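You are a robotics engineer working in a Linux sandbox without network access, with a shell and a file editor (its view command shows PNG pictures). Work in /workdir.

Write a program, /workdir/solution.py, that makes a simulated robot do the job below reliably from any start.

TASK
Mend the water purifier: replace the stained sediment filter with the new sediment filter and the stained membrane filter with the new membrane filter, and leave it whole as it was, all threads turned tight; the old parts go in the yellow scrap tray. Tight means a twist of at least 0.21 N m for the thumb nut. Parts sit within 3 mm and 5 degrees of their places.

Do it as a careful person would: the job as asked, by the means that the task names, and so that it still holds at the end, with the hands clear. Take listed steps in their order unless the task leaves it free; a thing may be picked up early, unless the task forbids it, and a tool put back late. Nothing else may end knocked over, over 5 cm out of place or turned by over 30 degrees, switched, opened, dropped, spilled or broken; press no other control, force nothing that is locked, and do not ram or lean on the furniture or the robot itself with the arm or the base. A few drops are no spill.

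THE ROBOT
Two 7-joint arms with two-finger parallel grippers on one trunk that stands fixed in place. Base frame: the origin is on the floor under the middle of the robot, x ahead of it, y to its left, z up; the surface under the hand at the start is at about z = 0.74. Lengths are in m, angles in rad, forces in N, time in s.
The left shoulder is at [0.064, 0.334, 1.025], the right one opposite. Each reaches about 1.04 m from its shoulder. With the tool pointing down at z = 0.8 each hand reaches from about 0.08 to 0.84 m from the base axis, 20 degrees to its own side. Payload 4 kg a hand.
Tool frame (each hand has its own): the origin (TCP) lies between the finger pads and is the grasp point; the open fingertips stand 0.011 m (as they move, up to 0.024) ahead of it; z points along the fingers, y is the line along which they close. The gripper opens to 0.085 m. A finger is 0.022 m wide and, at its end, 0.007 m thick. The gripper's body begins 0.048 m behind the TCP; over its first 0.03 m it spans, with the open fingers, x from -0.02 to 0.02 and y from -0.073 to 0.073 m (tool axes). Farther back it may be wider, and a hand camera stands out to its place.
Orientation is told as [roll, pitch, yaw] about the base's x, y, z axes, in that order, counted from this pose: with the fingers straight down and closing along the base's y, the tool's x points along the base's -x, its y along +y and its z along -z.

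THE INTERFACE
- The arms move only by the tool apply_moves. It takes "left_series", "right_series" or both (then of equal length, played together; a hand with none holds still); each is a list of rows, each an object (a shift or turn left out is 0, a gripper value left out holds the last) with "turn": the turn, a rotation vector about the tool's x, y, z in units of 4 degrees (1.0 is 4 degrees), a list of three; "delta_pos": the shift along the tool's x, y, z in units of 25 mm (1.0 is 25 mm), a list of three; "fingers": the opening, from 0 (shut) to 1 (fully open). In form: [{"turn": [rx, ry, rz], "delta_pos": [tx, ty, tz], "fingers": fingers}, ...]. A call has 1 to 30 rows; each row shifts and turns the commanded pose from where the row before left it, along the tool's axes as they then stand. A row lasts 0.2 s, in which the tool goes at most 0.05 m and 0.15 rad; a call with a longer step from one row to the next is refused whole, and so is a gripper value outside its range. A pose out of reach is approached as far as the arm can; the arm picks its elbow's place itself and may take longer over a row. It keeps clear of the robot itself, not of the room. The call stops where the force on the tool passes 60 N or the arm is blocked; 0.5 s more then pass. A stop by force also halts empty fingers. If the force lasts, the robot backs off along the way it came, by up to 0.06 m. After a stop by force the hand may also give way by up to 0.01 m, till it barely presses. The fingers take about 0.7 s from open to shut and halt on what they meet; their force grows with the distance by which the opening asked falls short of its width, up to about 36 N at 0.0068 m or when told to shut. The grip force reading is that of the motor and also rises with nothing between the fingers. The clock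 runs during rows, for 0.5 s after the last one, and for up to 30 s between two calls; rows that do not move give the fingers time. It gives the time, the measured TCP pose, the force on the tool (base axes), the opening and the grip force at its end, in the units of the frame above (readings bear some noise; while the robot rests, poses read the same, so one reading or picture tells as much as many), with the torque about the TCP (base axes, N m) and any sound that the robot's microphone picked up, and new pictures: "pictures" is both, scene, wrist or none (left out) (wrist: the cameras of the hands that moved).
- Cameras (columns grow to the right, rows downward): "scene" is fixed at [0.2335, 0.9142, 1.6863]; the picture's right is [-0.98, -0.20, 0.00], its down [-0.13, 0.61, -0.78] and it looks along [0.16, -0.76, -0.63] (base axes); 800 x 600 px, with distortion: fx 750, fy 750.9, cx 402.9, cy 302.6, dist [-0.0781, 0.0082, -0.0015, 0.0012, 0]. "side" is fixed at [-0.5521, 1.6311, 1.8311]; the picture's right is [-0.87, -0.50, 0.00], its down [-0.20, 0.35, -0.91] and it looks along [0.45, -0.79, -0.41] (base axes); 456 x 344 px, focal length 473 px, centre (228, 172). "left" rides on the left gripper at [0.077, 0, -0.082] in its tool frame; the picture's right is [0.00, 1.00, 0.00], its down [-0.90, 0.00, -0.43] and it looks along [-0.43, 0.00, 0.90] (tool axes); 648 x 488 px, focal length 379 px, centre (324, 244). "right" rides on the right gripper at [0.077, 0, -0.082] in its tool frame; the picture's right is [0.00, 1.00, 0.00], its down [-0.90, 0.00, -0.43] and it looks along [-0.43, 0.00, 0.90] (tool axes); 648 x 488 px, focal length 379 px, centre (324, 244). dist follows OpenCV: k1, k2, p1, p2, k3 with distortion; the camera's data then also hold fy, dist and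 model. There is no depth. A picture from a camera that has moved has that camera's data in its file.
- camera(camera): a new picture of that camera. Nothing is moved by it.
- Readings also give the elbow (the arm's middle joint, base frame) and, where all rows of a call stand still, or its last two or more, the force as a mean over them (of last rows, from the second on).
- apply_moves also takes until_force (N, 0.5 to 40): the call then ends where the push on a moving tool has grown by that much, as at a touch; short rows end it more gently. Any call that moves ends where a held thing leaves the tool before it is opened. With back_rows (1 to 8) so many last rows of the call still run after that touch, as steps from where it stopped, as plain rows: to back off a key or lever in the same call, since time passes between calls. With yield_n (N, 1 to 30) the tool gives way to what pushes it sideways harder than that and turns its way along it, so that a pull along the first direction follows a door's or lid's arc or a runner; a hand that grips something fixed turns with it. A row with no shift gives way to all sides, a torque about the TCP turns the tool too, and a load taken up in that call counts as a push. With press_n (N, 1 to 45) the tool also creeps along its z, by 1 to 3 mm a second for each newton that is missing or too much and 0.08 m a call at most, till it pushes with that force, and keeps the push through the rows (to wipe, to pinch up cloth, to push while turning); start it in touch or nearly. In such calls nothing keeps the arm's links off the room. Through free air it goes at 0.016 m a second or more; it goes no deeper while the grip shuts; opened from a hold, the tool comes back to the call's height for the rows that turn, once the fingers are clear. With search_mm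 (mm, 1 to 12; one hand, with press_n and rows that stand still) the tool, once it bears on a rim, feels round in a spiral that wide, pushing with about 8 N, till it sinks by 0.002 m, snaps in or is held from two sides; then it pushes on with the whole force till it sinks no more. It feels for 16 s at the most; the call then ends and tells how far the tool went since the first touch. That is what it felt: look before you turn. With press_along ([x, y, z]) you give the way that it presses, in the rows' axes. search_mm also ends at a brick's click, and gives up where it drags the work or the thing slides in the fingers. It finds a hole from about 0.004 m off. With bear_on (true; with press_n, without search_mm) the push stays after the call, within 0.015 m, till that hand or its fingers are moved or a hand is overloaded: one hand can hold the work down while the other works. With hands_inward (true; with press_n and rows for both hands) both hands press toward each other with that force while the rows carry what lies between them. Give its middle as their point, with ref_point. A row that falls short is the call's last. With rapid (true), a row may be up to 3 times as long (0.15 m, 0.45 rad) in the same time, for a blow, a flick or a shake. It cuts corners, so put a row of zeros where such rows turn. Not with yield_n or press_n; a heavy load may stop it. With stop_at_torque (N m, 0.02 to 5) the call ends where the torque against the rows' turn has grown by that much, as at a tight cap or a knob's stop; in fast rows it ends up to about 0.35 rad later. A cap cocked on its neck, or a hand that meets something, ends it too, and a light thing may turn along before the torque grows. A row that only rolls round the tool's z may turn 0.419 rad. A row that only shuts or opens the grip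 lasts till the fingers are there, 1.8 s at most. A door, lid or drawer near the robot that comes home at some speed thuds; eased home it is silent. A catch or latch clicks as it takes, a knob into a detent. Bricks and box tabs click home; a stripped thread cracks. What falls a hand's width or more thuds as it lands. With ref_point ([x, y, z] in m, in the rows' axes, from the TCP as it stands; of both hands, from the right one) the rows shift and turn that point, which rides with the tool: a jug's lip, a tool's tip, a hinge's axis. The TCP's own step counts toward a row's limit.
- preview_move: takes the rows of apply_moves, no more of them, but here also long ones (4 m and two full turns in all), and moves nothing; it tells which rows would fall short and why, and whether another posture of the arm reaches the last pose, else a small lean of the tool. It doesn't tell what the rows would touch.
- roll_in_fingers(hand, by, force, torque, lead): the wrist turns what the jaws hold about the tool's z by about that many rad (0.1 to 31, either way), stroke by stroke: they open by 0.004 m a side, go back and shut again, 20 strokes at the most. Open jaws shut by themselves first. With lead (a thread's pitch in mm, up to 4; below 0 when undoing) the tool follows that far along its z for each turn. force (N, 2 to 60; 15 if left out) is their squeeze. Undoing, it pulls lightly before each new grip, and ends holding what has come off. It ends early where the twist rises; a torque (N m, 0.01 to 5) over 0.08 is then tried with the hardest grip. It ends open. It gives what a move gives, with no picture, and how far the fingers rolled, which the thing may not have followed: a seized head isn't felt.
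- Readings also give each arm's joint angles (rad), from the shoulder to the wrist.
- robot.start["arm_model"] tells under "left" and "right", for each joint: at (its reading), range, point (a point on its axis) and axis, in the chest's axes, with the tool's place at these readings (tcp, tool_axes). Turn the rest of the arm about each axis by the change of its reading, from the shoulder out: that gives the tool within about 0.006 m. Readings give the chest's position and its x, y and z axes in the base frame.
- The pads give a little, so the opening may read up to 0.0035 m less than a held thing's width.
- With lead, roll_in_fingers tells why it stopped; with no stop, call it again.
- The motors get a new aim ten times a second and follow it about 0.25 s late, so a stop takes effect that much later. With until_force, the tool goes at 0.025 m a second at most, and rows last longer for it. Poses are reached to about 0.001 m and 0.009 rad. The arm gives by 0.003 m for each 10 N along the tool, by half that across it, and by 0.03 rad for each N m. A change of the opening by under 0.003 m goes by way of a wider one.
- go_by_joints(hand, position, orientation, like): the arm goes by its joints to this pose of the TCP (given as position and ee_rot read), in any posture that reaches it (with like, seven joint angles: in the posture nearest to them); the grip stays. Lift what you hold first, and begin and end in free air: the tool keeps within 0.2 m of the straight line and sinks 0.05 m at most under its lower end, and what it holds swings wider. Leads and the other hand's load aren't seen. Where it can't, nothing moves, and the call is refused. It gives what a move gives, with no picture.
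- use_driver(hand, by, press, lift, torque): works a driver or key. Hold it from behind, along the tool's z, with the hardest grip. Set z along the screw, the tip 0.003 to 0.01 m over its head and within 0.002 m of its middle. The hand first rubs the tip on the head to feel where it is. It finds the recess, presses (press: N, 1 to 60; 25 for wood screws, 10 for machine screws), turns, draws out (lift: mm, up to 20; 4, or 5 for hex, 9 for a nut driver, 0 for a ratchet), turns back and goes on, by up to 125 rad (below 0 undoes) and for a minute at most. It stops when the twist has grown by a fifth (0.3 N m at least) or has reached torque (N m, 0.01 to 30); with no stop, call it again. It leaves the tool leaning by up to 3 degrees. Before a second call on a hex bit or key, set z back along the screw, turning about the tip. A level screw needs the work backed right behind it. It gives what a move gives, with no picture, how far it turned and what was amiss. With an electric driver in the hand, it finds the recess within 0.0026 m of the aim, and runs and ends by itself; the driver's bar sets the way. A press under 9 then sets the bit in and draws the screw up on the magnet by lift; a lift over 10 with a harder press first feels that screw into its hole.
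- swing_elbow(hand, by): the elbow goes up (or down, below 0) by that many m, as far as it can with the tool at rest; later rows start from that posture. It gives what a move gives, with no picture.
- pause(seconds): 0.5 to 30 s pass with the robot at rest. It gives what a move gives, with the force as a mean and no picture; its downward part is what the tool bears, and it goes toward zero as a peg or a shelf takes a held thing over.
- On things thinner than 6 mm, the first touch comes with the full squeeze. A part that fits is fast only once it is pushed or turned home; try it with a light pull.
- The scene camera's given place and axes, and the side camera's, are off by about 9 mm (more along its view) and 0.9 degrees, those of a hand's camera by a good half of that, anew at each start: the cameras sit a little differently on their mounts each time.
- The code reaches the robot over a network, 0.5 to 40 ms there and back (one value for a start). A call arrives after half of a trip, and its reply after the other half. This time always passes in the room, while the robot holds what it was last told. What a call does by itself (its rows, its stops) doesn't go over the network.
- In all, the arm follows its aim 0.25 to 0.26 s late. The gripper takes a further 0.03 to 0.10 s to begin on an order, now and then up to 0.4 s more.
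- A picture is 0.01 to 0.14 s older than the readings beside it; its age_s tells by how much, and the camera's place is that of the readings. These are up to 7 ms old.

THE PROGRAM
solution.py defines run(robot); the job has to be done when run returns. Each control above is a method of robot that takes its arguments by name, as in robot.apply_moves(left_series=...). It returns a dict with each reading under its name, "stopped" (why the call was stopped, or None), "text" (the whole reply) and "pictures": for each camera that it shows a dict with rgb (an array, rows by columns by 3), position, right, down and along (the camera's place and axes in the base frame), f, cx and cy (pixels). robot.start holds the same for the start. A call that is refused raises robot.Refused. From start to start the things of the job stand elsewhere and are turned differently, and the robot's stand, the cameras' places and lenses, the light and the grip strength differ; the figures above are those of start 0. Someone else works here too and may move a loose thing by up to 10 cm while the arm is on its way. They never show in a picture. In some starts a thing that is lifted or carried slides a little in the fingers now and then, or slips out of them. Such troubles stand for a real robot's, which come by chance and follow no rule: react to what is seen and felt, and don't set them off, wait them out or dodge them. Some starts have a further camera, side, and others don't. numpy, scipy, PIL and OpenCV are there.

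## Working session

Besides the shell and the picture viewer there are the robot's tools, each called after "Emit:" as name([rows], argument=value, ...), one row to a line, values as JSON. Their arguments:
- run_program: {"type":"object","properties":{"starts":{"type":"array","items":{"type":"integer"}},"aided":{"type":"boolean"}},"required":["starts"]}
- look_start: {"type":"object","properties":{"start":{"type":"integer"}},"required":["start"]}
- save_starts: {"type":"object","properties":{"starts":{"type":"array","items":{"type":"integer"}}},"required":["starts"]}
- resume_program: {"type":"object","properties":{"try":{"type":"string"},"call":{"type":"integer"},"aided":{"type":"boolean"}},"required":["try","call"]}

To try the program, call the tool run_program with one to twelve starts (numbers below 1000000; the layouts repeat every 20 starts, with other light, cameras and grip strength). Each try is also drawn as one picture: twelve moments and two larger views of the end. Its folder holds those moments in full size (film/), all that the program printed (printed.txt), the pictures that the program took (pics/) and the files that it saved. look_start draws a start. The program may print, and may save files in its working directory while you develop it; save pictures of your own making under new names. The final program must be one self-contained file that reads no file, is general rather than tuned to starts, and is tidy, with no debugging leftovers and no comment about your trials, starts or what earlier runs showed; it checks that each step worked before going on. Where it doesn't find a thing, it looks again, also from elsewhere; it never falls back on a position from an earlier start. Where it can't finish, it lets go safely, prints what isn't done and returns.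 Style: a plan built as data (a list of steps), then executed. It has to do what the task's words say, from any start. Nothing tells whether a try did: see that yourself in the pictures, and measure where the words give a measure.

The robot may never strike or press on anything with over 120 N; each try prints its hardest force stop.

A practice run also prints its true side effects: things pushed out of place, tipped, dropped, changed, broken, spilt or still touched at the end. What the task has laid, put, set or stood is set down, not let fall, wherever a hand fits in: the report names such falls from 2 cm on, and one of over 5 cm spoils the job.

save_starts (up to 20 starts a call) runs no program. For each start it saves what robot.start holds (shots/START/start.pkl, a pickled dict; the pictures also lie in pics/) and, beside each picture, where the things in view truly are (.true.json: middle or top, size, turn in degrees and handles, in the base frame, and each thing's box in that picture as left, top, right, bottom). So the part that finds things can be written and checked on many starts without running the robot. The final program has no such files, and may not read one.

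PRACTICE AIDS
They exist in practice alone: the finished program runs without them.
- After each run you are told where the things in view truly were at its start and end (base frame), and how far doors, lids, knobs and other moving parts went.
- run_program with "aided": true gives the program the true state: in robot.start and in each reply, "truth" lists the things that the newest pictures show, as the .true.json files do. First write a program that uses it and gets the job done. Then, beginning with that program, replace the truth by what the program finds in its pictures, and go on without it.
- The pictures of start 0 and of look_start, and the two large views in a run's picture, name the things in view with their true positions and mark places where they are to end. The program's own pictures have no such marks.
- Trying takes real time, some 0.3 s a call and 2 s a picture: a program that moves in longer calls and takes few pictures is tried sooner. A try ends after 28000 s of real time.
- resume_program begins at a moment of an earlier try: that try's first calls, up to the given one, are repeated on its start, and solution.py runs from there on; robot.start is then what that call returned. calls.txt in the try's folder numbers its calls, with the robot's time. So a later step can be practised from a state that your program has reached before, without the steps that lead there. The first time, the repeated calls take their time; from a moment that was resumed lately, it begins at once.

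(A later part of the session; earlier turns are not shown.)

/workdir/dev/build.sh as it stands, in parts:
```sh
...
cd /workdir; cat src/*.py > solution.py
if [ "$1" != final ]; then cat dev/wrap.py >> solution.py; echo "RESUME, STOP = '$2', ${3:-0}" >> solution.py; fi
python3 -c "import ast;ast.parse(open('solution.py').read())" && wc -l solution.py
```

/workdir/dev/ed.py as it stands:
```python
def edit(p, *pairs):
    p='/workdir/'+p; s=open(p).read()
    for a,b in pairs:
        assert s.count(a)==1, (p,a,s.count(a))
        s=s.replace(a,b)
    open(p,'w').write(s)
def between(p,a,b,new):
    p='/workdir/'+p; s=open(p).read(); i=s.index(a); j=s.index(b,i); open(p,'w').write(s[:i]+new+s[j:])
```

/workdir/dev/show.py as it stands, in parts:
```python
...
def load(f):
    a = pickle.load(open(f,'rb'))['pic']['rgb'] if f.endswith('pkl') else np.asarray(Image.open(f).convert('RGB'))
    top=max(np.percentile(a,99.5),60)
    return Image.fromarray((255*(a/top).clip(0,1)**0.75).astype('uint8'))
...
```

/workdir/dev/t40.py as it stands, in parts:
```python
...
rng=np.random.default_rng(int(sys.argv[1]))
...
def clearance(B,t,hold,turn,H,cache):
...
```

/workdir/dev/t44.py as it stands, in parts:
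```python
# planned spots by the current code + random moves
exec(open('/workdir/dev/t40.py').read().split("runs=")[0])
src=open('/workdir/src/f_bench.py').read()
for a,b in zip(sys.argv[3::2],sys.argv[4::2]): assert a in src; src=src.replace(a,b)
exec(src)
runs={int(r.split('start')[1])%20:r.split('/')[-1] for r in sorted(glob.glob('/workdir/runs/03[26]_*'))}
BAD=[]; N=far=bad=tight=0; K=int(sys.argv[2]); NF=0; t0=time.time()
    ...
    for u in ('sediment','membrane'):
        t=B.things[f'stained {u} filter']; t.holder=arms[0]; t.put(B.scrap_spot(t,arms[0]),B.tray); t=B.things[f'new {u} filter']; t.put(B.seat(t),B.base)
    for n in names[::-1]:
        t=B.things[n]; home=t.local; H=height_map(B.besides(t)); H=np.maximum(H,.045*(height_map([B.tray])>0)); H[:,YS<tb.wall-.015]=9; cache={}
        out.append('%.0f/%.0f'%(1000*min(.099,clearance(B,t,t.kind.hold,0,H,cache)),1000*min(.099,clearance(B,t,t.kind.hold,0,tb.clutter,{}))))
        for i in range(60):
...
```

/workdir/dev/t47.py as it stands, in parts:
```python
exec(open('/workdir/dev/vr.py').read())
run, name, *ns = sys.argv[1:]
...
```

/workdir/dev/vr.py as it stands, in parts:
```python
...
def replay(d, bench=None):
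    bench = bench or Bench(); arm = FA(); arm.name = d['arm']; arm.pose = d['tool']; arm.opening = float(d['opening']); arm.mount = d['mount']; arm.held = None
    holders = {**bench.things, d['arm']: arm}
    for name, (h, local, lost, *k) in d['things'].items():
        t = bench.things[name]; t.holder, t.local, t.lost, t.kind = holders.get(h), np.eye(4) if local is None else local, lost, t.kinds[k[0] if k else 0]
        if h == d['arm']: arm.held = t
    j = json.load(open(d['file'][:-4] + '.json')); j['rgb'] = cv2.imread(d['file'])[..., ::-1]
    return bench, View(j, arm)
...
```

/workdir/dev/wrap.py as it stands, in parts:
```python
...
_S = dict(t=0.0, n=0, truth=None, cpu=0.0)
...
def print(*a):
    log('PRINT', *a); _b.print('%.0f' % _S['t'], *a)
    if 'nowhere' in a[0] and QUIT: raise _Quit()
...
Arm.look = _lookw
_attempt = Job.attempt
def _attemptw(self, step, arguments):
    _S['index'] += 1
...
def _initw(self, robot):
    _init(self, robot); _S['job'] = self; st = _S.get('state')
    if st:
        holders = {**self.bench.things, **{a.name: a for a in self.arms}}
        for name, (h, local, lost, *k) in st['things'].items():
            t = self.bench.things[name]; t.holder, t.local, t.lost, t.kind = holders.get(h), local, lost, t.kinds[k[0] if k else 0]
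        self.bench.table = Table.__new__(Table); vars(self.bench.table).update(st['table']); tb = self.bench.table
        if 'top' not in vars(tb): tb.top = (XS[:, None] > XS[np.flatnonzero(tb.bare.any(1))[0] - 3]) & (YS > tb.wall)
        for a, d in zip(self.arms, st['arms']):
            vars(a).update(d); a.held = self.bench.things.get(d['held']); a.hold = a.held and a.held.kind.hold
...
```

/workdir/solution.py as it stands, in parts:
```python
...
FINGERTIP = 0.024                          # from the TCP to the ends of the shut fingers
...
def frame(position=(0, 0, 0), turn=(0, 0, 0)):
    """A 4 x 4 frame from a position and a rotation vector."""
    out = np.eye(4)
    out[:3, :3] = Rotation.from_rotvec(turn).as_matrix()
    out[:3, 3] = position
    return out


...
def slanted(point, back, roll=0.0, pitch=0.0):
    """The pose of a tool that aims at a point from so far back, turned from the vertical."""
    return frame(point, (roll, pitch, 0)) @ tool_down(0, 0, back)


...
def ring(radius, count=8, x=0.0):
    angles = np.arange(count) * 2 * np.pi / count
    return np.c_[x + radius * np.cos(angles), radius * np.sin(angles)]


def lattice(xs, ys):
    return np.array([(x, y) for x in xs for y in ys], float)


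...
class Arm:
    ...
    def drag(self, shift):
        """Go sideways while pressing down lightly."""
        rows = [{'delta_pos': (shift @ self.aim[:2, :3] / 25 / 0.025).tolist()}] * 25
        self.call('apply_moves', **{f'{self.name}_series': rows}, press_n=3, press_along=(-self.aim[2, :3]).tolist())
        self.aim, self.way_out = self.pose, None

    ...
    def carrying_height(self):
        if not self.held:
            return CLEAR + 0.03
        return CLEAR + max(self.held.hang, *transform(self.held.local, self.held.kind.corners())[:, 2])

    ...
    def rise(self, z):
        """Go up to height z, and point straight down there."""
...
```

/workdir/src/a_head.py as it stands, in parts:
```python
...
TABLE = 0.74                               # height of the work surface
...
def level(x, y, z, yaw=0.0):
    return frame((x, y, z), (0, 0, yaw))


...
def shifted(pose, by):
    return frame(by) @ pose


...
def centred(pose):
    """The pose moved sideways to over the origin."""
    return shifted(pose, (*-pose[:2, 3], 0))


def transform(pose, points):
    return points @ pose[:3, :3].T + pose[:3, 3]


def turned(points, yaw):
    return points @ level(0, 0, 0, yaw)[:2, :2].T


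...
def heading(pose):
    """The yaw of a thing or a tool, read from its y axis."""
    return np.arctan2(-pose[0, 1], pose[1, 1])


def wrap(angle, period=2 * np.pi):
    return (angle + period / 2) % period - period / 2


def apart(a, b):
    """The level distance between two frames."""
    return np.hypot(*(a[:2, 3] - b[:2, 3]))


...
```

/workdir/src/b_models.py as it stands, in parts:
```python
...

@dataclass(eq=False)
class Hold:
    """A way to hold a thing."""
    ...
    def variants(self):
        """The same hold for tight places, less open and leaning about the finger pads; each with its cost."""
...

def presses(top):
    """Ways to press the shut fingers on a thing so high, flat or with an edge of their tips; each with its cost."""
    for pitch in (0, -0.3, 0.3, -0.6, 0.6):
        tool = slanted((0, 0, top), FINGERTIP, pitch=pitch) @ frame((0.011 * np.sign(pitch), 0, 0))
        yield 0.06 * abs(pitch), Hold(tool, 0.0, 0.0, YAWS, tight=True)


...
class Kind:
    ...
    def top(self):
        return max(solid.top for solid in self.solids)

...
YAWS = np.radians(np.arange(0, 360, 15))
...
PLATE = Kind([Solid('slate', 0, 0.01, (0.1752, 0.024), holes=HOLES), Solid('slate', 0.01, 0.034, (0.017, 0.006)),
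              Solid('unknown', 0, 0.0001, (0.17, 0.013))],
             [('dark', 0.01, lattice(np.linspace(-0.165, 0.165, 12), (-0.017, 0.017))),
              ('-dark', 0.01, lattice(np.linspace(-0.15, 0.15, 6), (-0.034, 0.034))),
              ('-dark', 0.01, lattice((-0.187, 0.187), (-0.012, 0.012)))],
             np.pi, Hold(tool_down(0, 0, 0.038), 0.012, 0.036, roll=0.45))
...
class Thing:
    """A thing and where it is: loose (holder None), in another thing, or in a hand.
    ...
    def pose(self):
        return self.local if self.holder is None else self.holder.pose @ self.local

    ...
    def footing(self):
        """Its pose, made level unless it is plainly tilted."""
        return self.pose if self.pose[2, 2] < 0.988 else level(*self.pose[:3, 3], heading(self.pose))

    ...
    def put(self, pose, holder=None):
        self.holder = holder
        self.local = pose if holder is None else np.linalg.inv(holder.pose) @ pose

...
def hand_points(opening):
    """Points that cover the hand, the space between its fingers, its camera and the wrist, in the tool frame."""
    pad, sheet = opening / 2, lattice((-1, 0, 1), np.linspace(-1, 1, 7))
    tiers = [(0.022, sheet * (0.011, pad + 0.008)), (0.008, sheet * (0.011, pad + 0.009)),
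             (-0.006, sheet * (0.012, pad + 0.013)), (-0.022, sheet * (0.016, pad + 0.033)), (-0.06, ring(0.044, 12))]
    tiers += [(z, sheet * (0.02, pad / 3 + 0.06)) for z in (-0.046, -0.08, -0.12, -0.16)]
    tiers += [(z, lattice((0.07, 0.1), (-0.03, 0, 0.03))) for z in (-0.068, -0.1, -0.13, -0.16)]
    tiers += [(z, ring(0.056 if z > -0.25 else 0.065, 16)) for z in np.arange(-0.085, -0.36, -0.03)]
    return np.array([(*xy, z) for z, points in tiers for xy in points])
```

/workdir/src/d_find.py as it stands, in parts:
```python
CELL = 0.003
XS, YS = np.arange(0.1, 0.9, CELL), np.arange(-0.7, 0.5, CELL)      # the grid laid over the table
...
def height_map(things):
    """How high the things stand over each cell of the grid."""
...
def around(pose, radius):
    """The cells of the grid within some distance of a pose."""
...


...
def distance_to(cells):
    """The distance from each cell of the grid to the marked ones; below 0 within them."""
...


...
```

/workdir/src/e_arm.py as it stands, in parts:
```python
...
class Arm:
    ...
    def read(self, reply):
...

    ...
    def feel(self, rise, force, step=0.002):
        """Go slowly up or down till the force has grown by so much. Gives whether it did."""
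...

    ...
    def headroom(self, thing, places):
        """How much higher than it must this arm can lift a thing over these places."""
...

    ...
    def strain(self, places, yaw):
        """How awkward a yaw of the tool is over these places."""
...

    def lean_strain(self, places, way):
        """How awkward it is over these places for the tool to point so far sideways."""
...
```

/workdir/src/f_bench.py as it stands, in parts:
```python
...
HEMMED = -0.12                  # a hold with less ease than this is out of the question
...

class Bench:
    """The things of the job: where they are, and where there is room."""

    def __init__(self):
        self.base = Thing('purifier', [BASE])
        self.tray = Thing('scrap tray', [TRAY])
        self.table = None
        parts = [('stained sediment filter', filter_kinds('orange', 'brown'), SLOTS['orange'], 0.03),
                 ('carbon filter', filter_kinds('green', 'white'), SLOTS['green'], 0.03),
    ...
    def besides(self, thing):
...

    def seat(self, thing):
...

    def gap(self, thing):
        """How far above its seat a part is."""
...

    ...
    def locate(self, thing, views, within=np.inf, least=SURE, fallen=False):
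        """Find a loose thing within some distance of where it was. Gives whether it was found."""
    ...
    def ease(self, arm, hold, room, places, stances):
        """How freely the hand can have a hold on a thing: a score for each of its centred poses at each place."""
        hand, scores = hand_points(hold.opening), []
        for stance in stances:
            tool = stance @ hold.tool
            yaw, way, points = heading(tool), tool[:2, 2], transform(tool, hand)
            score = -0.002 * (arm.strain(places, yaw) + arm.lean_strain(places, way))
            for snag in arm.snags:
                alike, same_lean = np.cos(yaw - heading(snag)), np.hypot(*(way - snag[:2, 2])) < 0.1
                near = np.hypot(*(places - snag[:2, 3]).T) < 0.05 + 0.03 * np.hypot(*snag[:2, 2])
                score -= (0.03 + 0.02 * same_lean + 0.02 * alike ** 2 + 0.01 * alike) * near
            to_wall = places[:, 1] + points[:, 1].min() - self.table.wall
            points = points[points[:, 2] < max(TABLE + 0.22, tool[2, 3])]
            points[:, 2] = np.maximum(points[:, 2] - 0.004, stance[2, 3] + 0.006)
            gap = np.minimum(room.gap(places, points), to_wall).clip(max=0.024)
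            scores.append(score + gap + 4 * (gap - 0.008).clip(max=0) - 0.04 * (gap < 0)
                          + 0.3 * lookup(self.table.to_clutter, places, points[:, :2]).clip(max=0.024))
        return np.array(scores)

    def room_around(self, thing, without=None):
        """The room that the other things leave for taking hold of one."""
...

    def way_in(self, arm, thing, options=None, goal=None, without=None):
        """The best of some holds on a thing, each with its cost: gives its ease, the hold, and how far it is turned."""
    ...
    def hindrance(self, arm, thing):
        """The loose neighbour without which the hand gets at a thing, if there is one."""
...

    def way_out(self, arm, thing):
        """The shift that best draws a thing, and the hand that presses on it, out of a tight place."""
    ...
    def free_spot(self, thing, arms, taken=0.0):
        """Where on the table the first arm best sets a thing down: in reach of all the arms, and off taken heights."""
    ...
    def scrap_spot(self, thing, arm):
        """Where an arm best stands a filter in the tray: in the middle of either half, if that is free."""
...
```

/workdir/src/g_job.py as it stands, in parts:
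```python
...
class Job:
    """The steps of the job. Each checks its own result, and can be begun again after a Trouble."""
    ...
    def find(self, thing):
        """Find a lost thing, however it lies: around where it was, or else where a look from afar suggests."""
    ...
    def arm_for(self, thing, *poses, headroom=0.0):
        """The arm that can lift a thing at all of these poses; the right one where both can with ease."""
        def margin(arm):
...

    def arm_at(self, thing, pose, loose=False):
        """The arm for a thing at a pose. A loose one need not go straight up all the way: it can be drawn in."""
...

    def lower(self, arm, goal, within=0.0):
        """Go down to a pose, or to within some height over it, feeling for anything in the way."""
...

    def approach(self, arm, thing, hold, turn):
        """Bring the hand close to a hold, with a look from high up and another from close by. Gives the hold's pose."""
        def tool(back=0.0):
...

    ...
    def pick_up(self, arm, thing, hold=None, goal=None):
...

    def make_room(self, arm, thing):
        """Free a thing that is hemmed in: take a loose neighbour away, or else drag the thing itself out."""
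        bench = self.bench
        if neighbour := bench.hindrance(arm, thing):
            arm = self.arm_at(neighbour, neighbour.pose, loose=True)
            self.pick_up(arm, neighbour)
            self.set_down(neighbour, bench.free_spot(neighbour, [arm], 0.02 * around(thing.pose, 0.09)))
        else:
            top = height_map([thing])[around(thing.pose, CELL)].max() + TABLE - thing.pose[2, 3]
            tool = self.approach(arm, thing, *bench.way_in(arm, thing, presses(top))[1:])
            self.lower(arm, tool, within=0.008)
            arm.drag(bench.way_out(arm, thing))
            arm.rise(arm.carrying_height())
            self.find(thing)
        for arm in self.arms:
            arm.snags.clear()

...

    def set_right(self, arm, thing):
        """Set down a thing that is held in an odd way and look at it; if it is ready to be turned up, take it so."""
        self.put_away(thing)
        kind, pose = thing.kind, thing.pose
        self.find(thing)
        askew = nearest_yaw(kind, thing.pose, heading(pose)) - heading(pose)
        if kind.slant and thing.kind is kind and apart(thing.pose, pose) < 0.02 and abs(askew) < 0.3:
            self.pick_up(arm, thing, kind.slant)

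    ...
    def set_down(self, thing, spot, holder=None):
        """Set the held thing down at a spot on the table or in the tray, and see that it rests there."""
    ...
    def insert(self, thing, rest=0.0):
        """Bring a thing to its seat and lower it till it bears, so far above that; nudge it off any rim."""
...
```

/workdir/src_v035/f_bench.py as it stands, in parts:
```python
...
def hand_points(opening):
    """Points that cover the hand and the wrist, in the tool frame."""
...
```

```bash
cd /workdir && python3 - <<'E'
import sys; sys.path.insert(0,'/workdir/dev')
from ed import *
edit('src/g_job.py',("""            self.lower(arm, tool, within=0.008)
""","""            self.lower(arm, shifted(tool, (0, 0, 0.004)), within=0.008)
            arm.feel(-0.012, force=2)
"""))
edit('dev/wrap.py',("""        if 'top' not in vars(tb)""","""        if 'clutter' in vars(tb): tb.to_clutter = distance_to(tb.clutter > 0)
        self.arms[0].wall = tb.wall
        if 'top' not in vars(tb)"""),
("_attempt = Job.attempt\n","""_approach = Job.approach
def _approachw(self, arm, thing, hold, turn):
    if hold.tight:
        t = hold.tool; e = self.bench.way_in(arm, thing, [(0, hold)])[0]
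        print('on purpose: tight', arm.name, thing.name + "'" * thing.kinds.index(thing.kind), 'pitch %.2f roll %.2f open %.0f ease %.3f call %d' % (t[2, 0], t[2, 1], hold.opening * 1000, e, _S['n']))
    return _approach(self, arm, thing, hold, turn)
Job.approach = _approachw
_mr = Job.make_room
def _mrw(self, arm, thing):
    h = self.bench.hindrance(arm, thing)
    print('on purpose: make room', thing.name, '%.3f' % self.bench.way_in(arm, thing)[0], h and h.name)
    return _mr(self, arm, thing)
Job.make_room = _mrw
_attempt = Job.attempt
"""))
E
cat dev/t40.py | head -40; cat dev/t47.py; cat dev/vr.py
```

```text
# Monte Carlo: parts moved at random; clearance of a truer hand model with the plain and with the chosen hold
exec(open('/workdir/dev/t23.py').read().split("if __name__")[0])
rng=np.random.default_rng(int(sys.argv[1]))
def true_hand(o):
    p=o/2; T=[(0.023,lattice((-.011,0,.011),(-p-.007,-p,p,p+.007))),(-0.005,lattice((-.011,0,.011),(-p-.012,p+.012))),(-.022,lattice((-.015,.015),(-p-.033,p+.033))),(-.048,lattice((-.02,.02),(-.05-p/2,0,.05+p/2))),
       (-.065,np.r_[lattice((-.02,.02),(-.06-p/3,.06+p/3)),lattice((.06,.1),(-.02,0,.02))])]+[(z,ring(.055,16)) for z in (-.095,-.13,-.16,-.25)]
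    return np.array([(*xy,z) for z,P in T for xy in P])
def clearance(B,t,hold,turn,H,cache):
    h=transform(t.pose@level(0,0,0,turn)@hold.tool,true_hand(hold.opening)); out=1
    levels=np.unique(H)
    for p in h:
        k=np.searchsorted(levels,max(p[2]-TABLE,.001))
        if k>=len(levels): continue
        if k not in cache: cache[k]=distance_to(H>=levels[k])
        out=min(out,lookup(cache[k],p[None,:2],np.zeros((1,2)))[0])
    return out
runs=(sorted(glob.glob('/workdir/runs/032_*'))+sorted(glob.glob('/workdir/runs/027_*')))[int(sys.argv[1])%2::2]
N=bad0=bad1=tight=0
for r in runs:
    r=r.split('/')[-1]
    for k,n in ((9,'new sediment filter'),(11,'new membrane filter'),(12,'clamp plate'),(13,'second nut'),(14,'first nut'),(18,'second pipe'),(19,'first pipe')):
        try: B,arms=load(r,k)
        except FileNotFoundError: continue
        t=B.things[n]; tb=B.table; tb.clutter[np.isinf(tb.clutter)]=.22; J=Job.__new__(Job); J.arms=arms; J.bench=B; home=t.local
        if t.holder: continue
        H=height_map(B.besides(t)); H[:,YS<tb.wall-.015]=9; cache={}
        for i in range(4):
            while i:
                a=rng.uniform(0,7); t.local=shifted(home@level(0,0,0,rng.uniform(-.25,.25)),np.array([np.cos(a),np.sin(a),0])*rng.uniform(.025,.1)); M=height_map([t])>0
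                if not (ndimage.binary_dilation(M)&((H>0)|~tb.top.any(1)[:,None])).any() and (tb.clutter[M]>0).mean()<.2: break
            try: arm=J.arm_for(t,t.pose,B.seat(t)) or J.arm_at(t,t.pose,True)
            except Trouble as e: print(r,e); continue
            keep=LEANS; c,turn,h=B.way_in(arm,t,t.kind.hold,B.seat(t)); g1=clearance(B,t,c,turn,H,cache); g0=g1
            if c is not t.kind.hold: g0=max(clearance(B,t,t.kind.hold,x,H,cache) for x in t.kind.hold.turns)
            if i: N+=1; bad0+=g0<0; bad1+=g1<0; tight+=c is not t.kind.hold
            if g1<0 or (i==0 and c is not t.kind.hold): print(r,n,i,'plain %.0f chosen %.0f lean %.2f'%(g0*1e3,g1*1e3,np.arccos(-c.tool[2,2])),'pitch' if h is not t.kind.hold else '','gap %.0f'%(1000*distance_to(H>0)[height_map([t])>0].min()),flush=True)
print(N,'bad before',bad0,'bad now',bad1,'tight',tight)
exec(open('/workdir/dev/vr.py').read())
run, name, *ns = sys.argv[1:]
L = looks(run); print([n for n in L if n >= int(ns[0]) - 10][:12]); B = Bench(); views = [replay(L[int(n)], B)[1] for n in ns]
st = pickle.load(open(f'/workdir/runs/{run}/state01.pkl', 'rb')); B.table = Table.__new__(Table); vars(B.table).update(st['table'])
t = B.things[name]; _fit = fit
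def fit(thing, views, scene, *a, **k):
    s = _fit(thing, views, scene, *a, **k)
    if s > .3 or np.linalg.norm(err(L[int(ns[-1])], thing)) < 15 if L[int(ns[-1])]['truth'] else s > .4: print(thing.kinds.index(thing.kind), '%.2f' % s, thing.middle * 1000, 'tilt %.0f' % np.degrees(np.arccos(min(1, thing.body[2, 2]))), B.stands_out(thing, views), err(L[int(ns[-1])], thing) if L[int(ns[-1])]['truth'] else '')
    return s
print(B.locate(t, views, .2, fallen=True), t.kinds.index(t.kind), t.middle * 1000)
ims = []
for n, v in zip(ns, views):
    c = v.project(t.middle).astype(int); im = np.pad(cv2.imread(L[int(n)]['file']), ((70, 70), (70, 70), (0, 0)))[c[1]:c[1] + 140, c[0]:c[0] + 140]
    ims.append(cv2.resize((255 * (im / 255) ** .6).astype(np.uint8), None, fx=3, fy=3, interpolation=cv2.INTER_CUBIC))
cv2.imwrite(f'/workdir/pics/m_{run}.png', np.hstack(ims))
# replay of logged views
import sys, pickle, json, glob
exec(''.join(open('/workdir/src/'+f).read() for f in sorted(__import__('os').listdir('/workdir/src'))))
exec('def draw' + open('/workdir/dev/vt.py').read().split('def draw')[1].split('def calibrated')[0])
np.set_printoptions(suppress=True, linewidth=200, precision=1)
class FA(Arm):
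    def __init__(s): pass
def looks(run):
    L = {}
    with open(f'/workdir/runs/{run}/views.pkl', 'rb') as f:
        while True:
            try: d = pickle.load(f)
            except EOFError: break
            L[d['n']] = d
    for d, p in zip(L.values(), sorted([p for p in glob.glob(f'/workdir/runs/{run}/pics/*.png') if '/000_' not in p], key=lambda p: int(p.split('/')[-1].split('_')[0]))): d['file'] = p
    return L
def replay(d, bench=None):
    bench = bench or Bench(); arm = FA(); arm.name = d['arm']; arm.pose = d['tool']; arm.opening = float(d['opening']); arm.mount = d['mount']; arm.held = None
    holders = {**bench.things, d['arm']: arm}
    for name, (h, local, lost, *k) in d['things'].items():
        t = bench.things[name]; t.holder, t.local, t.lost, t.kind = holders.get(h), np.eye(4) if local is None else local, lost, t.kinds[k[0] if k else 0]
        if h == d['arm']: arm.held = t
    j = json.load(open(d['file'][:-4] + '.json')); j['rgb'] = cv2.imread(d['file'])[..., ::-1]
    return bench, View(j, arm)
def err(d, thing):
    name = {'purifier': 'purifier base', 'scrap tray': 'scrap'}.get(thing.name, thing.name.replace('new ', ''))
    name = 'thumb nut' if 'nut' in name else 'link pipe' if 'pipe' in name else name
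    c = thing.middle
    xs = [x for x in d['truth'] if x['name'] == name]
    if not xs: return np.full(3, np.nan)
    x = min(xs, key=lambda x: np.linalg.norm(np.array(x.get('centre', x.get('top'))) - c))
    return (c - x.get('centre', x.get('top'))) * 1000
```

```bash
cd /workdir && cat > dev/t50.py <<'E'
# planned spots by the current code + random moves (new Room API)
exec(open('/workdir/dev/t40.py').read().split("runs=")[0])
runs={int(r.split('start')[1])%20:r.split('/')[-1] for r in sorted(glob.glob('/workdir/runs/03[26]_*'))}
N=far=bad=tight=hem=0; K=int(sys.argv[2]); t0=time.time()
for r in list(runs.values())[int(sys.argv[1])%2::2]:
    B,arms=load(r,1); tb=B.table; tb.clutter[np.isinf(tb.clutter)]=.22; tb.to_clutter=distance_to(tb.clutter>0); J=Job.__new__(Job); J.arms=arms; J.bench=B; plate=B.things['clamp plate']; arms[0].wall=tb.wall
    names=('first pipe','second pipe','first nut','second nut','clamp plate'); out=[]; t1=time.time()
    for n in names:
        t=B.things[n]; arm=J.arm_at(t,t.pose); t.holder=arm; arm.hold=t.kind.hold; t.local=np.linalg.inv(arm.hold.tool)
        taken=height_map([Thing('room',[PLATE],None,B.free_spot(plate,arms[:1]))]) if plate.holder is B.base else 0.0
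        t.put(B.free_spot(t,[arm],taken))
    t1=time.time()-t1
    for u in ('sediment','membrane'):
        t=B.things[f'stained {u} filter']; t.holder=arms[0]; t.put(B.scrap_spot(t,arms[0]),B.tray); t=B.things[f'new {u} filter']
        arm=J.arm_for(t,t.pose,B.seat(t)) or J.arm_at(t,t.pose,True); e,c,turn=B.way_in(arm,t); out.append('%.0f%s'%(e*1000,'T'*c.tight))
        t.put(B.seat(t),B.base)
    for n in names[::-1]:
        t=B.things[n]; home=t.local; H=height_map(B.besides(t)); H=np.maximum(H,.045*(height_map([B.tray])>0)); H[:,YS<tb.wall-.015]=9; cache={}
        out.append('%.0f/%.0f'%(1000*min(.099,clearance(B,t,t.kind.hold,0,H,cache)),1000*min(.099,clearance(B,t,t.kind.hold,0,tb.clutter,{})))+'T'*B.way_in(J.arm_at(t,t.pose),t)[1].tight)
        for i in range(K):
            while True:
                a=rng.uniform(0,2*np.pi); t.local=shifted(home@level(0,0,0,rng.uniform(-.25,.25)),np.array([np.cos(a),np.sin(a),0])*rng.uniform(.025,.1)); M=height_map([t])>0
                if not (ndimage.binary_dilation(M)&((H>0)|~tb.top.any(1)[:,None])).any() and (tb.clutter[M]>0).mean()<.2: break
            try: arm=J.arm_for(t,t.pose,B.seat(t)) or J.arm_at(t,t.pose,True)
            except Trouble as e: far+=1; continue
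            e,c,turn=B.way_in(arm,t,None,B.seat(t)); g1=clearance(B,t,c,turn,H,cache); N+=1; bad+=g1<0; tight+=c.tight; hem+=e<HEMMED
            if g1<0 or e<HEMMED: h=e<HEMMED and B.hindrance(arm,t); print('  ',n,'ease %.3f chosen %.0f lean %.2f'%(e,g1*1e3,np.arccos(-c.tool[2,2])),'gap %.0f'%(1000*distance_to(H>0)[M].min()),t.pose[:2,3]*1000,h and h.name)
        t.holder,t.local=B.base,B.seats[n]
    print(r[-3:],*out,far,'%.1fs'%t1,flush=True)
print(N,'bad',bad,'tight',tight,'hemmed',hem,'| far',far,'%.0fs'%(time.time()-t0))
E
export OMP_NUM_THREADS=1; (python3 dev/t50.py 0 8 > /tmp/o0 2>&1 & python3 dev/t50.py 1 8 > /tmp/o1 2>&1; wait); cat /tmp/o0 /tmp/o1
```

```text
121 31 25 30/6 45/4 42/-21 99/7 34/12 0 7.6s
   first pipe ease -0.124 chosen -3 lean 0.20 gap 7 [467.4 -66.5] None
124 31 31 72/7 45/53 58/3 99/99 19/78 3 8.5s
107 19 19 81/50 99/33 23/89 38/52 37/31 3 8.2s
   second pipe ease -0.068 chosen -6 lean 0.20 gap 4 [441.6  37.2] False
109 21 19 32/30 37/74 21/72 23/19 23/99 5 7.0s
111 24 21 48/27 26/63 31/19 99/21 42/26 5 8.1s
   first pipe ease -0.133 chosen -6 lean 0.20 gap 6 [580.1 -18.4] None
113 21 31 32/99 30/21 48/21 46/69 24/30 5 8.0s
120 21 13 39/60 20/87 57/25 49/21 40/27 5 6.7s
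126 31 24 48/99 23/84 34/23 26/31 43/99 5 7.4s
135 21 20 57/99 24/6 99/21 39/38 31/28 5 9.1s
138 31 21 42/54 25/15 99/57 24/3 48/31 5 7.7s
395 bad 3 tight 34 hemmed 2 | far 5 114s
   second pipe ease -0.027 chosen -3 lean 0.45 gap 30 [453.  176.1] False
122 30 18 32/15 51/57 30/7 27/13 21/70 0 7.1s
105 21 17 70/99 30/99 30/30 26/-9 99/22 0 6.8s
108 31 24 41/99 30/15 39/19 24/38 27/72 0 7.5s
110 19 31 43/12 60/37 99/15 99/32 36/31 1 7.8s
   second pipe ease -0.131 chosen -3 lean 0.20 gap 6 [ 454.3 -184.1] None
   second pipe ease -0.125 chosen -3 lean 0.20 gap 9 [ 454.8 -181.3] None
112 31 31 75/17 27/-19 93/-6 18/99 18/99 1 6.0s
137 22 23 42/75 30/-24 21/-7 99/-15 24/12 1 6.6s
123 21 22 30/18 61/4 99/-6 17/78 36/24 1 8.7s
134 22 23 48/15 25/99 32/24 60/23 28/99 1 7.4s
136 18 21 63/99 25/21 25/99 28/26 30/23 1 8.1s
   second pipe ease -0.031 chosen -6 lean 0.20 gap 15 [ 560.5 -227.7] False
139 22 16 28/87 57/6 99/85 26/-15 99/25 1 7.6s
399 bad 4 tight 32 hemmed 2 | far 1 109s
```

```bash
cd /workdir && export OMP_NUM_THREADS=1; (time python3 dev/t47.py 042_start9 'second nut' 238 241 244 > /tmp/o0 2>&1 & python3 dev/t47.py 041_start151 'first nut' 554 557 560 > /tmp/o1 2>&1; wait); sort -k2 -n -r /tmp/o0 | head -8; tail -1 /tmp/o0; sort -k2 -n -r /tmp/o1 | head -8; tail -1 /tmp/o1
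```

```text
[238, 241, 244, 247, 251, 254, 257, 260, 263, 266, 269, 272]
0 0.59 [ 497.3 -202.4  923.1] tilt 12 True [0.3 0.6 0.1]
0 0.55 [ 497.6 -201.1  923.6] tilt 12 True [0.6 1.9 0.6]
2 0.53 [ 419.4 -292.4  788.2] tilt 168 False [ -77.6  -89.4 -134.8]
1 0.51 [ 499.7 -201.8  921.3] tilt 105 False [ 2.7  1.2 -1.7]
1 0.50 [ 496.4 -199.5  927.2] tilt 106 False [-0.6  3.5  4.2]
1 0.47 [ 420.7 -290.5  784.3] tilt 82 False [ -76.3  -87.5 -138.7]
1 0.45 [ 503.  -204.2  923.1] tilt 89 False [ 6.  -1.2  0.1]
True 0 [ 496.8 -206.5  923.3]
[545, 548, 551, 554, 557, 560, 564, 570, 573, 576, 579, 583]
True 1 [465.1  83.2 783.4]
1 0.88 [465.1  83.2 783.4] tilt 88 True 
0 0.67 [466.5  78.8 781.1] tilt 17 True 
2 0.60 [466.8  79.7 785.7] tilt 165 True 
1 0.59 [469.1  81.9 785.8] tilt 109 True 
1 0.59 [463.7  81.  784.7] tilt 102 True 
1 0.57 [467.4  78.4 784.1] tilt 90 True 
True 1 [465.1  83.2 783.4]
real	0m19.320s
user	0m18.789s
sys	0m0.129s
```

```bash
cd /workdir && cat dev/t23.py | head -12; cat > dev/t51.py <<'E'
# way_in / make_room on the states logged after finds
exec(open('/workdir/dev/t23.py').read().split("if __name__")[0])
def looks(run):
    L = {}
    with open(f'/workdir/runs/{run}/views.pkl', 'rb') as f:
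        while True:
            try: d = pickle.load(f)
            except EOFError: break
            L[d['n']] = d
    return L
for run in sys.argv[1:]:
    B,arms=load(run,1); tb=B.table
    if 'clutter' in vars(tb): tb.to_clutter=distance_to(tb.clutter>0)
    arms[0].wall=tb.wall; prev=None; seen=[]
    for n,d in looks(run).items():
        for name,(h,local,lost,k) in d['things'].items():
            t=B.things[name]; t.holder,t.local,t.lost,t.kind={**B.things,'right':arms[0],'left':arms[1]}.get(h),local,lost,t.kinds[k]
        if prev and n>30:
            for name,t in B.things.items():
                if prev['things'][name][2] and not t.lost and t.holder is None and t.kind.hold and all(apart(t.pose,p)>.01 for p in seen):
                    seen.append(t.pose); out=[]
                    res=[(a,*B.way_in(a,t)) for a in arms if a.headroom(t,t.pose[:2,3])>0]
                    if not res or not res[0][2].tight and res[0][1]>0: continue
                    for a,e,c,turn in res: out.append('%s %.3f p%.2f r%.2f o%.0f'%(a.name[0],e,c.tool[2,0],c.tool[2,1],c.opening*1e3))
                    if max(r[1] for r in res)<HEMMED+.05:
                        a=res[0][0]; h=B.hindrance(a,t); top = height_map([t])[around(t.pose, CELL)].max() + TABLE - t.pose[2, 3]
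                        e,c,turn=B.way_in(a,t,presses(top)); a.hold=c; a.pose=t.footing@level(0,0,0,turn)@c.tool
                        out.append('| %s press %.3f p%.2f way %s'%(h and h.name,e,c.tool[2,0],turned(B.way_out(a,t),-heading(B.base.pose))*1000))
                    rel=np.linalg.inv(B.base.pose)@t.pose
                    print(run[-3:],n,name+"'"*t.kinds.index(t.kind),(rel[:3,3]*1000).round(),'%.0f'%np.degrees(heading(rel)),*out)
        prev=d
E
OMP_NUM_THREADS=1 python3 dev/t51.py 041_start151 $(cd runs; ls -d 042_*)
```

```text
exec(open('/workdir/dev/vr.py').read())
import time
class R: pass
def load(run,k):
    st=pickle.load(open(f'/workdir/runs/{run}/state{k:02d}.pkl','rb')); B=Bench(); r=R(); r.start=pickle.load(open('/workdir/shots/0/start.pkl','rb')); r.start.update(st['start'])
    arms=[Arm(r,'right'),Arm(r,'left')]; holders={**B.things,**{a.name:a for a in arms}}
    for name,(h,local,lost,*kk) in st['things'].items():
        t=B.things[name]; t.holder,t.local,t.lost=holders.get(h),local,lost
    B.table=Table.__new__(Table); vars(B.table).update(st['table']); tb=B.table
    if 'top' not in vars(tb): tb.top = (XS[:, None] > XS[np.flatnonzero(tb.bare.any(1))[0] - 3]) & (YS > tb.wall)
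    return B,arms
if __name__=='__main__':
151 564 first nut [-168.  -11.   33.] 37 r -0.176 p0.00 r0.00 o44 l -0.167 p0.64 r0.00 o43 | None press -0.175 p-0.30 way [-45.6  20.6]
rt1 140 second pipe'' [ 27. -79.   0.] 5 r -0.052 p0.00 r0.20 o22 l -0.056 p0.00 r-0.20 o22
t10 347 stained membrane filter' [ -8. 121.   0.] 31 r -0.032 p0.00 r0.20 o65
t14 55 second pipe [55. 44. 31.] -11 r -0.172 p0.00 r0.00 o40 l -0.090 p0.46 r0.46 o32 | None press 0.006 p0.00 way [-26.4  42.4]
rt2 198 second nut [209. -52.  -0.] -10 r -0.111 p0.00 r0.00 o44 | None press -0.048 p-0.30 way [-28.3 -41.2]
rt3 308 stained membrane filter' [  8. 306.   0.] 99 r -0.134 p0.00 r0.00 o80 | second nut press 0.014 p0.00 way [-47.2  16.6]
rt3 473 stained membrane filter' [  35. -190.    6.] -134 r -0.186 p0.00 r0.00 o80 l -0.185 p0.00 r0.00 o80 | new sediment filter press -0.097 p0.00 way [-32.5  38. ]
rt4 55 second pipe [ -27. -104.    0.] 20 r -0.026 p-0.20 r0.00 o29 l -0.030 p0.20 r0.00 o29
rt4 134 second pipe [  44. -115.    0.] -27 r -0.180 p0.00 r0.00 o21 | new sediment filter press -0.141 p0.00 way [50.   0.1]
rt7 79 second pipe [66. 51. 31.] 8 r -0.175 p0.00 r-0.43 o24 | None press -0.036 p0.56 way [-21.7  45.1]
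```

```bash
cd /workdir && python3 - <<'E'
import sys; sys.path.insert(0,'/workdir/dev')
from ed import *
edit('src/f_bench.py',("4 * (gap - 0.008).clip(max=0) - 0.04 * (gap < 0)","4 * (gap - 0.008).clip(max=0) + 12 * gap.clip(max=0)"))
E
cat > dev/t52.py <<'E'
exec(open('/workdir/dev/t23.py').read().split("if __name__")[0])
run, name, *ns = sys.argv[1:]
B,arms=load(run,1); tb=B.table
if 'clutter' in vars(tb): tb.to_clutter=distance_to(tb.clutter>0)
L = looks(run); views = [replay(L[int(n)], B)[1] for n in ns]; t=B.things[name]
print(B.locate(t, views, .2, fallen=True), t.kinds.index(t.kind))
rel=np.linalg.inv(B.base.pose)@t.pose; print(rel[:3,3]*1000,np.degrees(heading(rel)),t.pose[2,2])
room=B.room_around(t)
for a in arms:
    res=[]
    for cost,h in [(0,t.kind.hold),*t.kind.hold.variants()]:
        for turn in h.turns:
            st=centred(t.footing)@level(0,0,0,turn); tool=st@h.tool; H=hand_points(h.opening); P=transform(tool,H); P[:,2]=np.maximum(P[:,2]-.004,st[2,3]+.006)
            g=[room.gap(t.pose[None,:2,3],p[None])[0] for p in P]
            res.append((B.ease(a,h,room,t.pose[None,:2,3],[st])[0,0]-cost,'p%.2f r%.2f o%.0f turn %.1f gap %.0f at %s lean_strain %.1f strain %.1f'%(h.tool[2,0],h.tool[2,1],h.opening*1e3,turn,min(g)*1e3,H[np.argmin(g)]*1000,a.lean_strain(t.pose[None,:2,3],tool[:2,2])[0],a.strain(t.pose[:2,3],heading(tool)))))
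    for r in sorted(res)[::-1][:4]: print(a.name,'%.3f'%r[0],r[1])
E
OMP_NUM_THREADS=1 python3 dev/t52.py 041_start151 'first nut' 554 557 560
```

```text
True 1
[-169.4   -8.3   29. ] 32.074341667218796 0.9995176770949357
right -0.274 p-0.64 r0.00 o43 turn 0.0 gap -3 at [-11.   0.  22.] lean_strain 68.6 strain 0.0
right -0.280 p-0.64 r0.00 o35 turn 0.0 gap -3 at [-11.   0.  22.] lean_strain 68.6 strain 0.0
right -0.351 p-0.43 r0.00 o43 turn 0.0 gap -16 at [-44.   0. -60.] lean_strain 2.8 strain 0.0
right -0.357 p-0.43 r0.00 o35 turn 0.0 gap -16 at [-44.   0. -60.] lean_strain 2.8 strain 0.0
left -0.167 p-0.64 r0.00 o43 turn 0.0 gap -3 at [-11.   0.  22.] lean_strain 11.0 strain 3.8
left -0.173 p-0.64 r0.00 o35 turn 0.0 gap -3 at [-11.   0.  22.] lean_strain 11.0 strain 3.8
left -0.313 p0.64 r0.00 o43 turn 3.1 gap -12 at [ 70.   0. -68.] lean_strain 11.0 strain 0.7
left -0.319 p0.64 r0.00 o35 turn 3.1 gap -12 at [ 70.   0. -68.] lean_strain 11.0 strain 0.7
```

View /workdir/pics/m_041_start151.png

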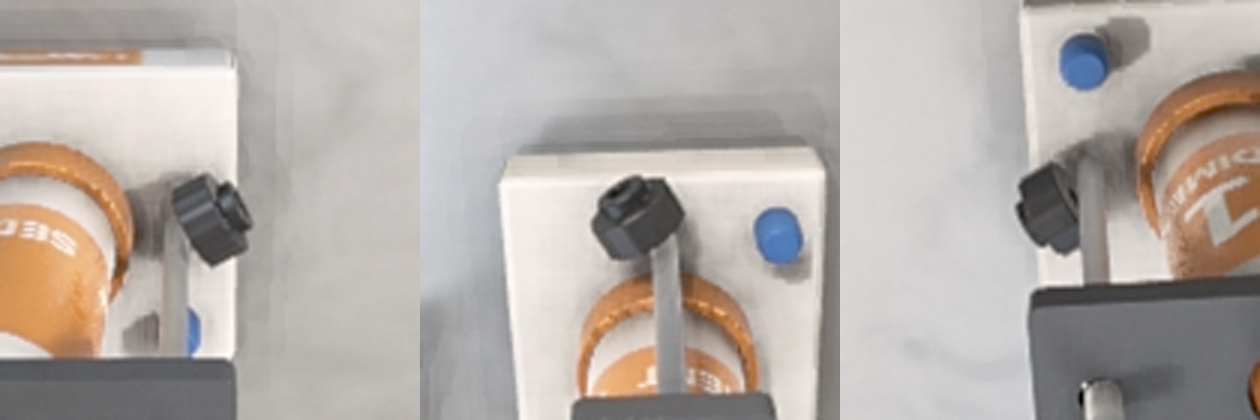

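```bash
cd /workdir && python3 - <<'E'
import sys; sys.path.insert(0,'/workdir/dev')
from ed import *
between('src/b_models.py', "    tiers = [(0.022, sheet", "    tiers += [(z, sheet * (0.02,", '''    tips = np.r_[lattice((-0.011, 0, 0.011), (-pad - 0.008, -pad, pad, pad + 0.008)), sheet * (0, pad)]
    tiers = [(0.022, tips), (0.008, tips), (-0.006, tips * (1.1, 1 + 0.005 / (pad + 0.008))),
             (-0.022, sheet * (0.016, pad + 0.033)), (-0.06, ring(0.044, 12))]
''')
between('src/b_models.py', "    tips = np.r_[", "    tiers += [(z, sheet * (0.02,", '''    tiers = [(z, lattice((-0.011, 0, 0.011), (-pad - thick, -pad, pad, pad + thick)))
             for z, thick in ((0.022, 0.008), (0.008, 0.009), (-0.006, 0.013))]
    tiers += [(0.022, sheet[:7] * (0, pad)), (-0.022, sheet * (0.016, pad + 0.033)), (-0.06, ring(0.044, 12))]
''')
between('src/b_models.py', "def presses(top):", "@dataclass(eq=False)\nclass Kind:", "")
edit('src/f_bench.py', ("class Bench:", '''def presses(thing):
    """Ways to press the shut fingers on a thing, flat or with an edge of their tips; each with its cost."""
    top = (0, 0, TABLE + height_map([thing])[around(thing.pose, CELL)].max(initial=0) - thing.pose[2, 3])
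    return [(0.06 * abs(pitch), Hold(slanted(top, FINGERTIP, pitch=pitch) @ frame((0.011 * np.sign(pitch), 0, 0)),
                                     0.0, 0.0, YAWS, tight=True)) for pitch in (0, -0.3, 0.3, -0.6, 0.6)]


class Bench:'''))
between('src/g_job.py', "    def make_room(self, arm, thing):", "    def set_right(self", '''    def take_away(self, neighbour, thing):
        arm = self.arm_at(neighbour, neighbour.pose, loose=True)
        self.pick_up(arm, neighbour)
        self.set_down(neighbour, self.bench.free_spot(neighbour, [arm], 0.02 * around(thing.pose, 0.09)))

    def drag_out(self, arm, thing):
        """Press the shut fingers on a thing, and draw it toward more room."""
        tool = self.approach(arm, thing, *self.bench.way_in(arm, thing, presses(thing))[1:])
        self.lower(arm, shifted(tool, (0, 0, 0.004)), within=0.008)
        arm.feel(-0.012, force=2)
        arm.drag(self.bench.way_out(arm, thing))
        arm.rise(arm.carrying_height())
        self.find(thing)

    def best_arm(self, arm, thing, options=None):
        """This arm, unless the other gets at a thing much better; and with what ease."""
        ease = {each: self.bench.way_in(each, thing, options)[0]
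                for each in self.arms if each is arm or each.headroom(thing, thing.pose[:2, 3]) > 0}
        best = max(ease, key=lambda each: ease[each] + 0.04 * (each is arm))
        return best, ease[best]

    def get_at(self, thing, goal):
        """Pick a thing up; but if it is hemmed in, take a loose neighbour away or drag it out instead."""
        loose = thing.holder is None
        first = goal is not None and self.arm_for(thing, thing.pose, goal) or self.arm_at(thing, thing.pose, loose)
        arm, ease = self.best_arm(first, thing) if loose else (first, 0.0)
        if ease > HEMMED:
            return self.pick_up(arm, thing, goal=goal)
        dragger, drag_ease = self.best_arm(first, thing, presses(thing))
        if neighbour := self.bench.hindrance(first, thing):
            self.take_away(neighbour, thing)
        elif drag_ease > ease:
            self.drag_out(dragger, thing)
        else:
            self.pick_up(arm, thing, goal=goal)
        for arm in self.arms:
            arm.snags.clear()

''')
between('dev/wrap.py', "_mr = Job.make_room", "_attempt = Job.attempt", '''_ta = Job.take_away
def _taw(self, n, thing):
    print('on purpose: take away', n.name); return _ta(self, n, thing)
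Job.take_away = _taw
''')
E
awk 'length>120' src/*.py; export OMP_NUM_THREADS=1; python3 dev/t52.py 041_start151 'first nut' 554 557 560 | tail -4; sed -i 's/presses(top)/presses(t)/' dev/t51.py; python3 dev/t51.py $(cd runs; ls -d 042_*); dev/build.sh dev; cat dev/x13.py >> solution.py; echo "MAXN = 700" >> solution.py
```

```text
left -0.101 p-0.64 r0.00 o43 turn 0.0 gap 3 at [-0.  0. 22.] lean_strain 11.0 strain 3.8
left -0.107 p-0.64 r0.00 o35 turn 0.0 gap 3 at [-0.  -5.8 22. ] lean_strain 11.0 strain 3.8
left -0.313 p0.64 r0.00 o43 turn 3.1 gap -12 at [ 70.   0. -68.] lean_strain 11.0 strain 0.7
left -0.319 p0.64 r0.00 o35 turn 3.1 gap -12 at [ 70.   0. -68.] lean_strain 11.0 strain 0.7
rt1 140 second pipe'' [ 27. -79.   0.] 5 r -0.052 p0.00 r0.20 o22 l -0.056 p0.00 r-0.20 o22
t10 347 stained membrane filter' [ -8. 121.   0.] 31 r -0.025 p0.00 r0.20 o65
t14 55 second pipe [55. 44. 31.] -11 r -0.231 p0.00 r-0.43 o24 l -0.090 p0.46 r0.46 o32 | None press 0.006 p0.00 way [-26.4  42.4]
rt2 198 second nut [209. -52.  -0.] -10 r -0.143 p0.00 r0.00 o44 | None press -0.033 p-0.30 way [-28.3 -41.2]
rt3 308 stained membrane filter' [  8. 306.   0.] 99 r -0.216 p0.00 r0.00 o56 | None press 0.014 p0.00 way [-47.2  16.6]
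rt3 473 stained membrane filter' [  35. -190.    6.] -134 r -0.457 p0.00 r0.00 o80 l -0.457 p0.00 r0.00 o80 | new sediment filter press -0.108 p0.00 way [-32.5  38. ]
rt4 55 second pipe [ -27. -104.    0.] 20 r -0.026 p-0.20 r0.00 o29 l -0.030 p0.20 r0.00 o29
rt4 134 second pipe [  44. -115.    0.] -27 r -0.350 p0.00 r0.00 o21 | new sediment filter press -0.277 p0.30 way [50.   0.1]
rt7 79 second pipe [66. 51. 31.] 8 r -0.182 p0.00 r-0.64 o26 | None press -0.036 p0.56 way [-21.7  45.1]
1844 solution.py
```

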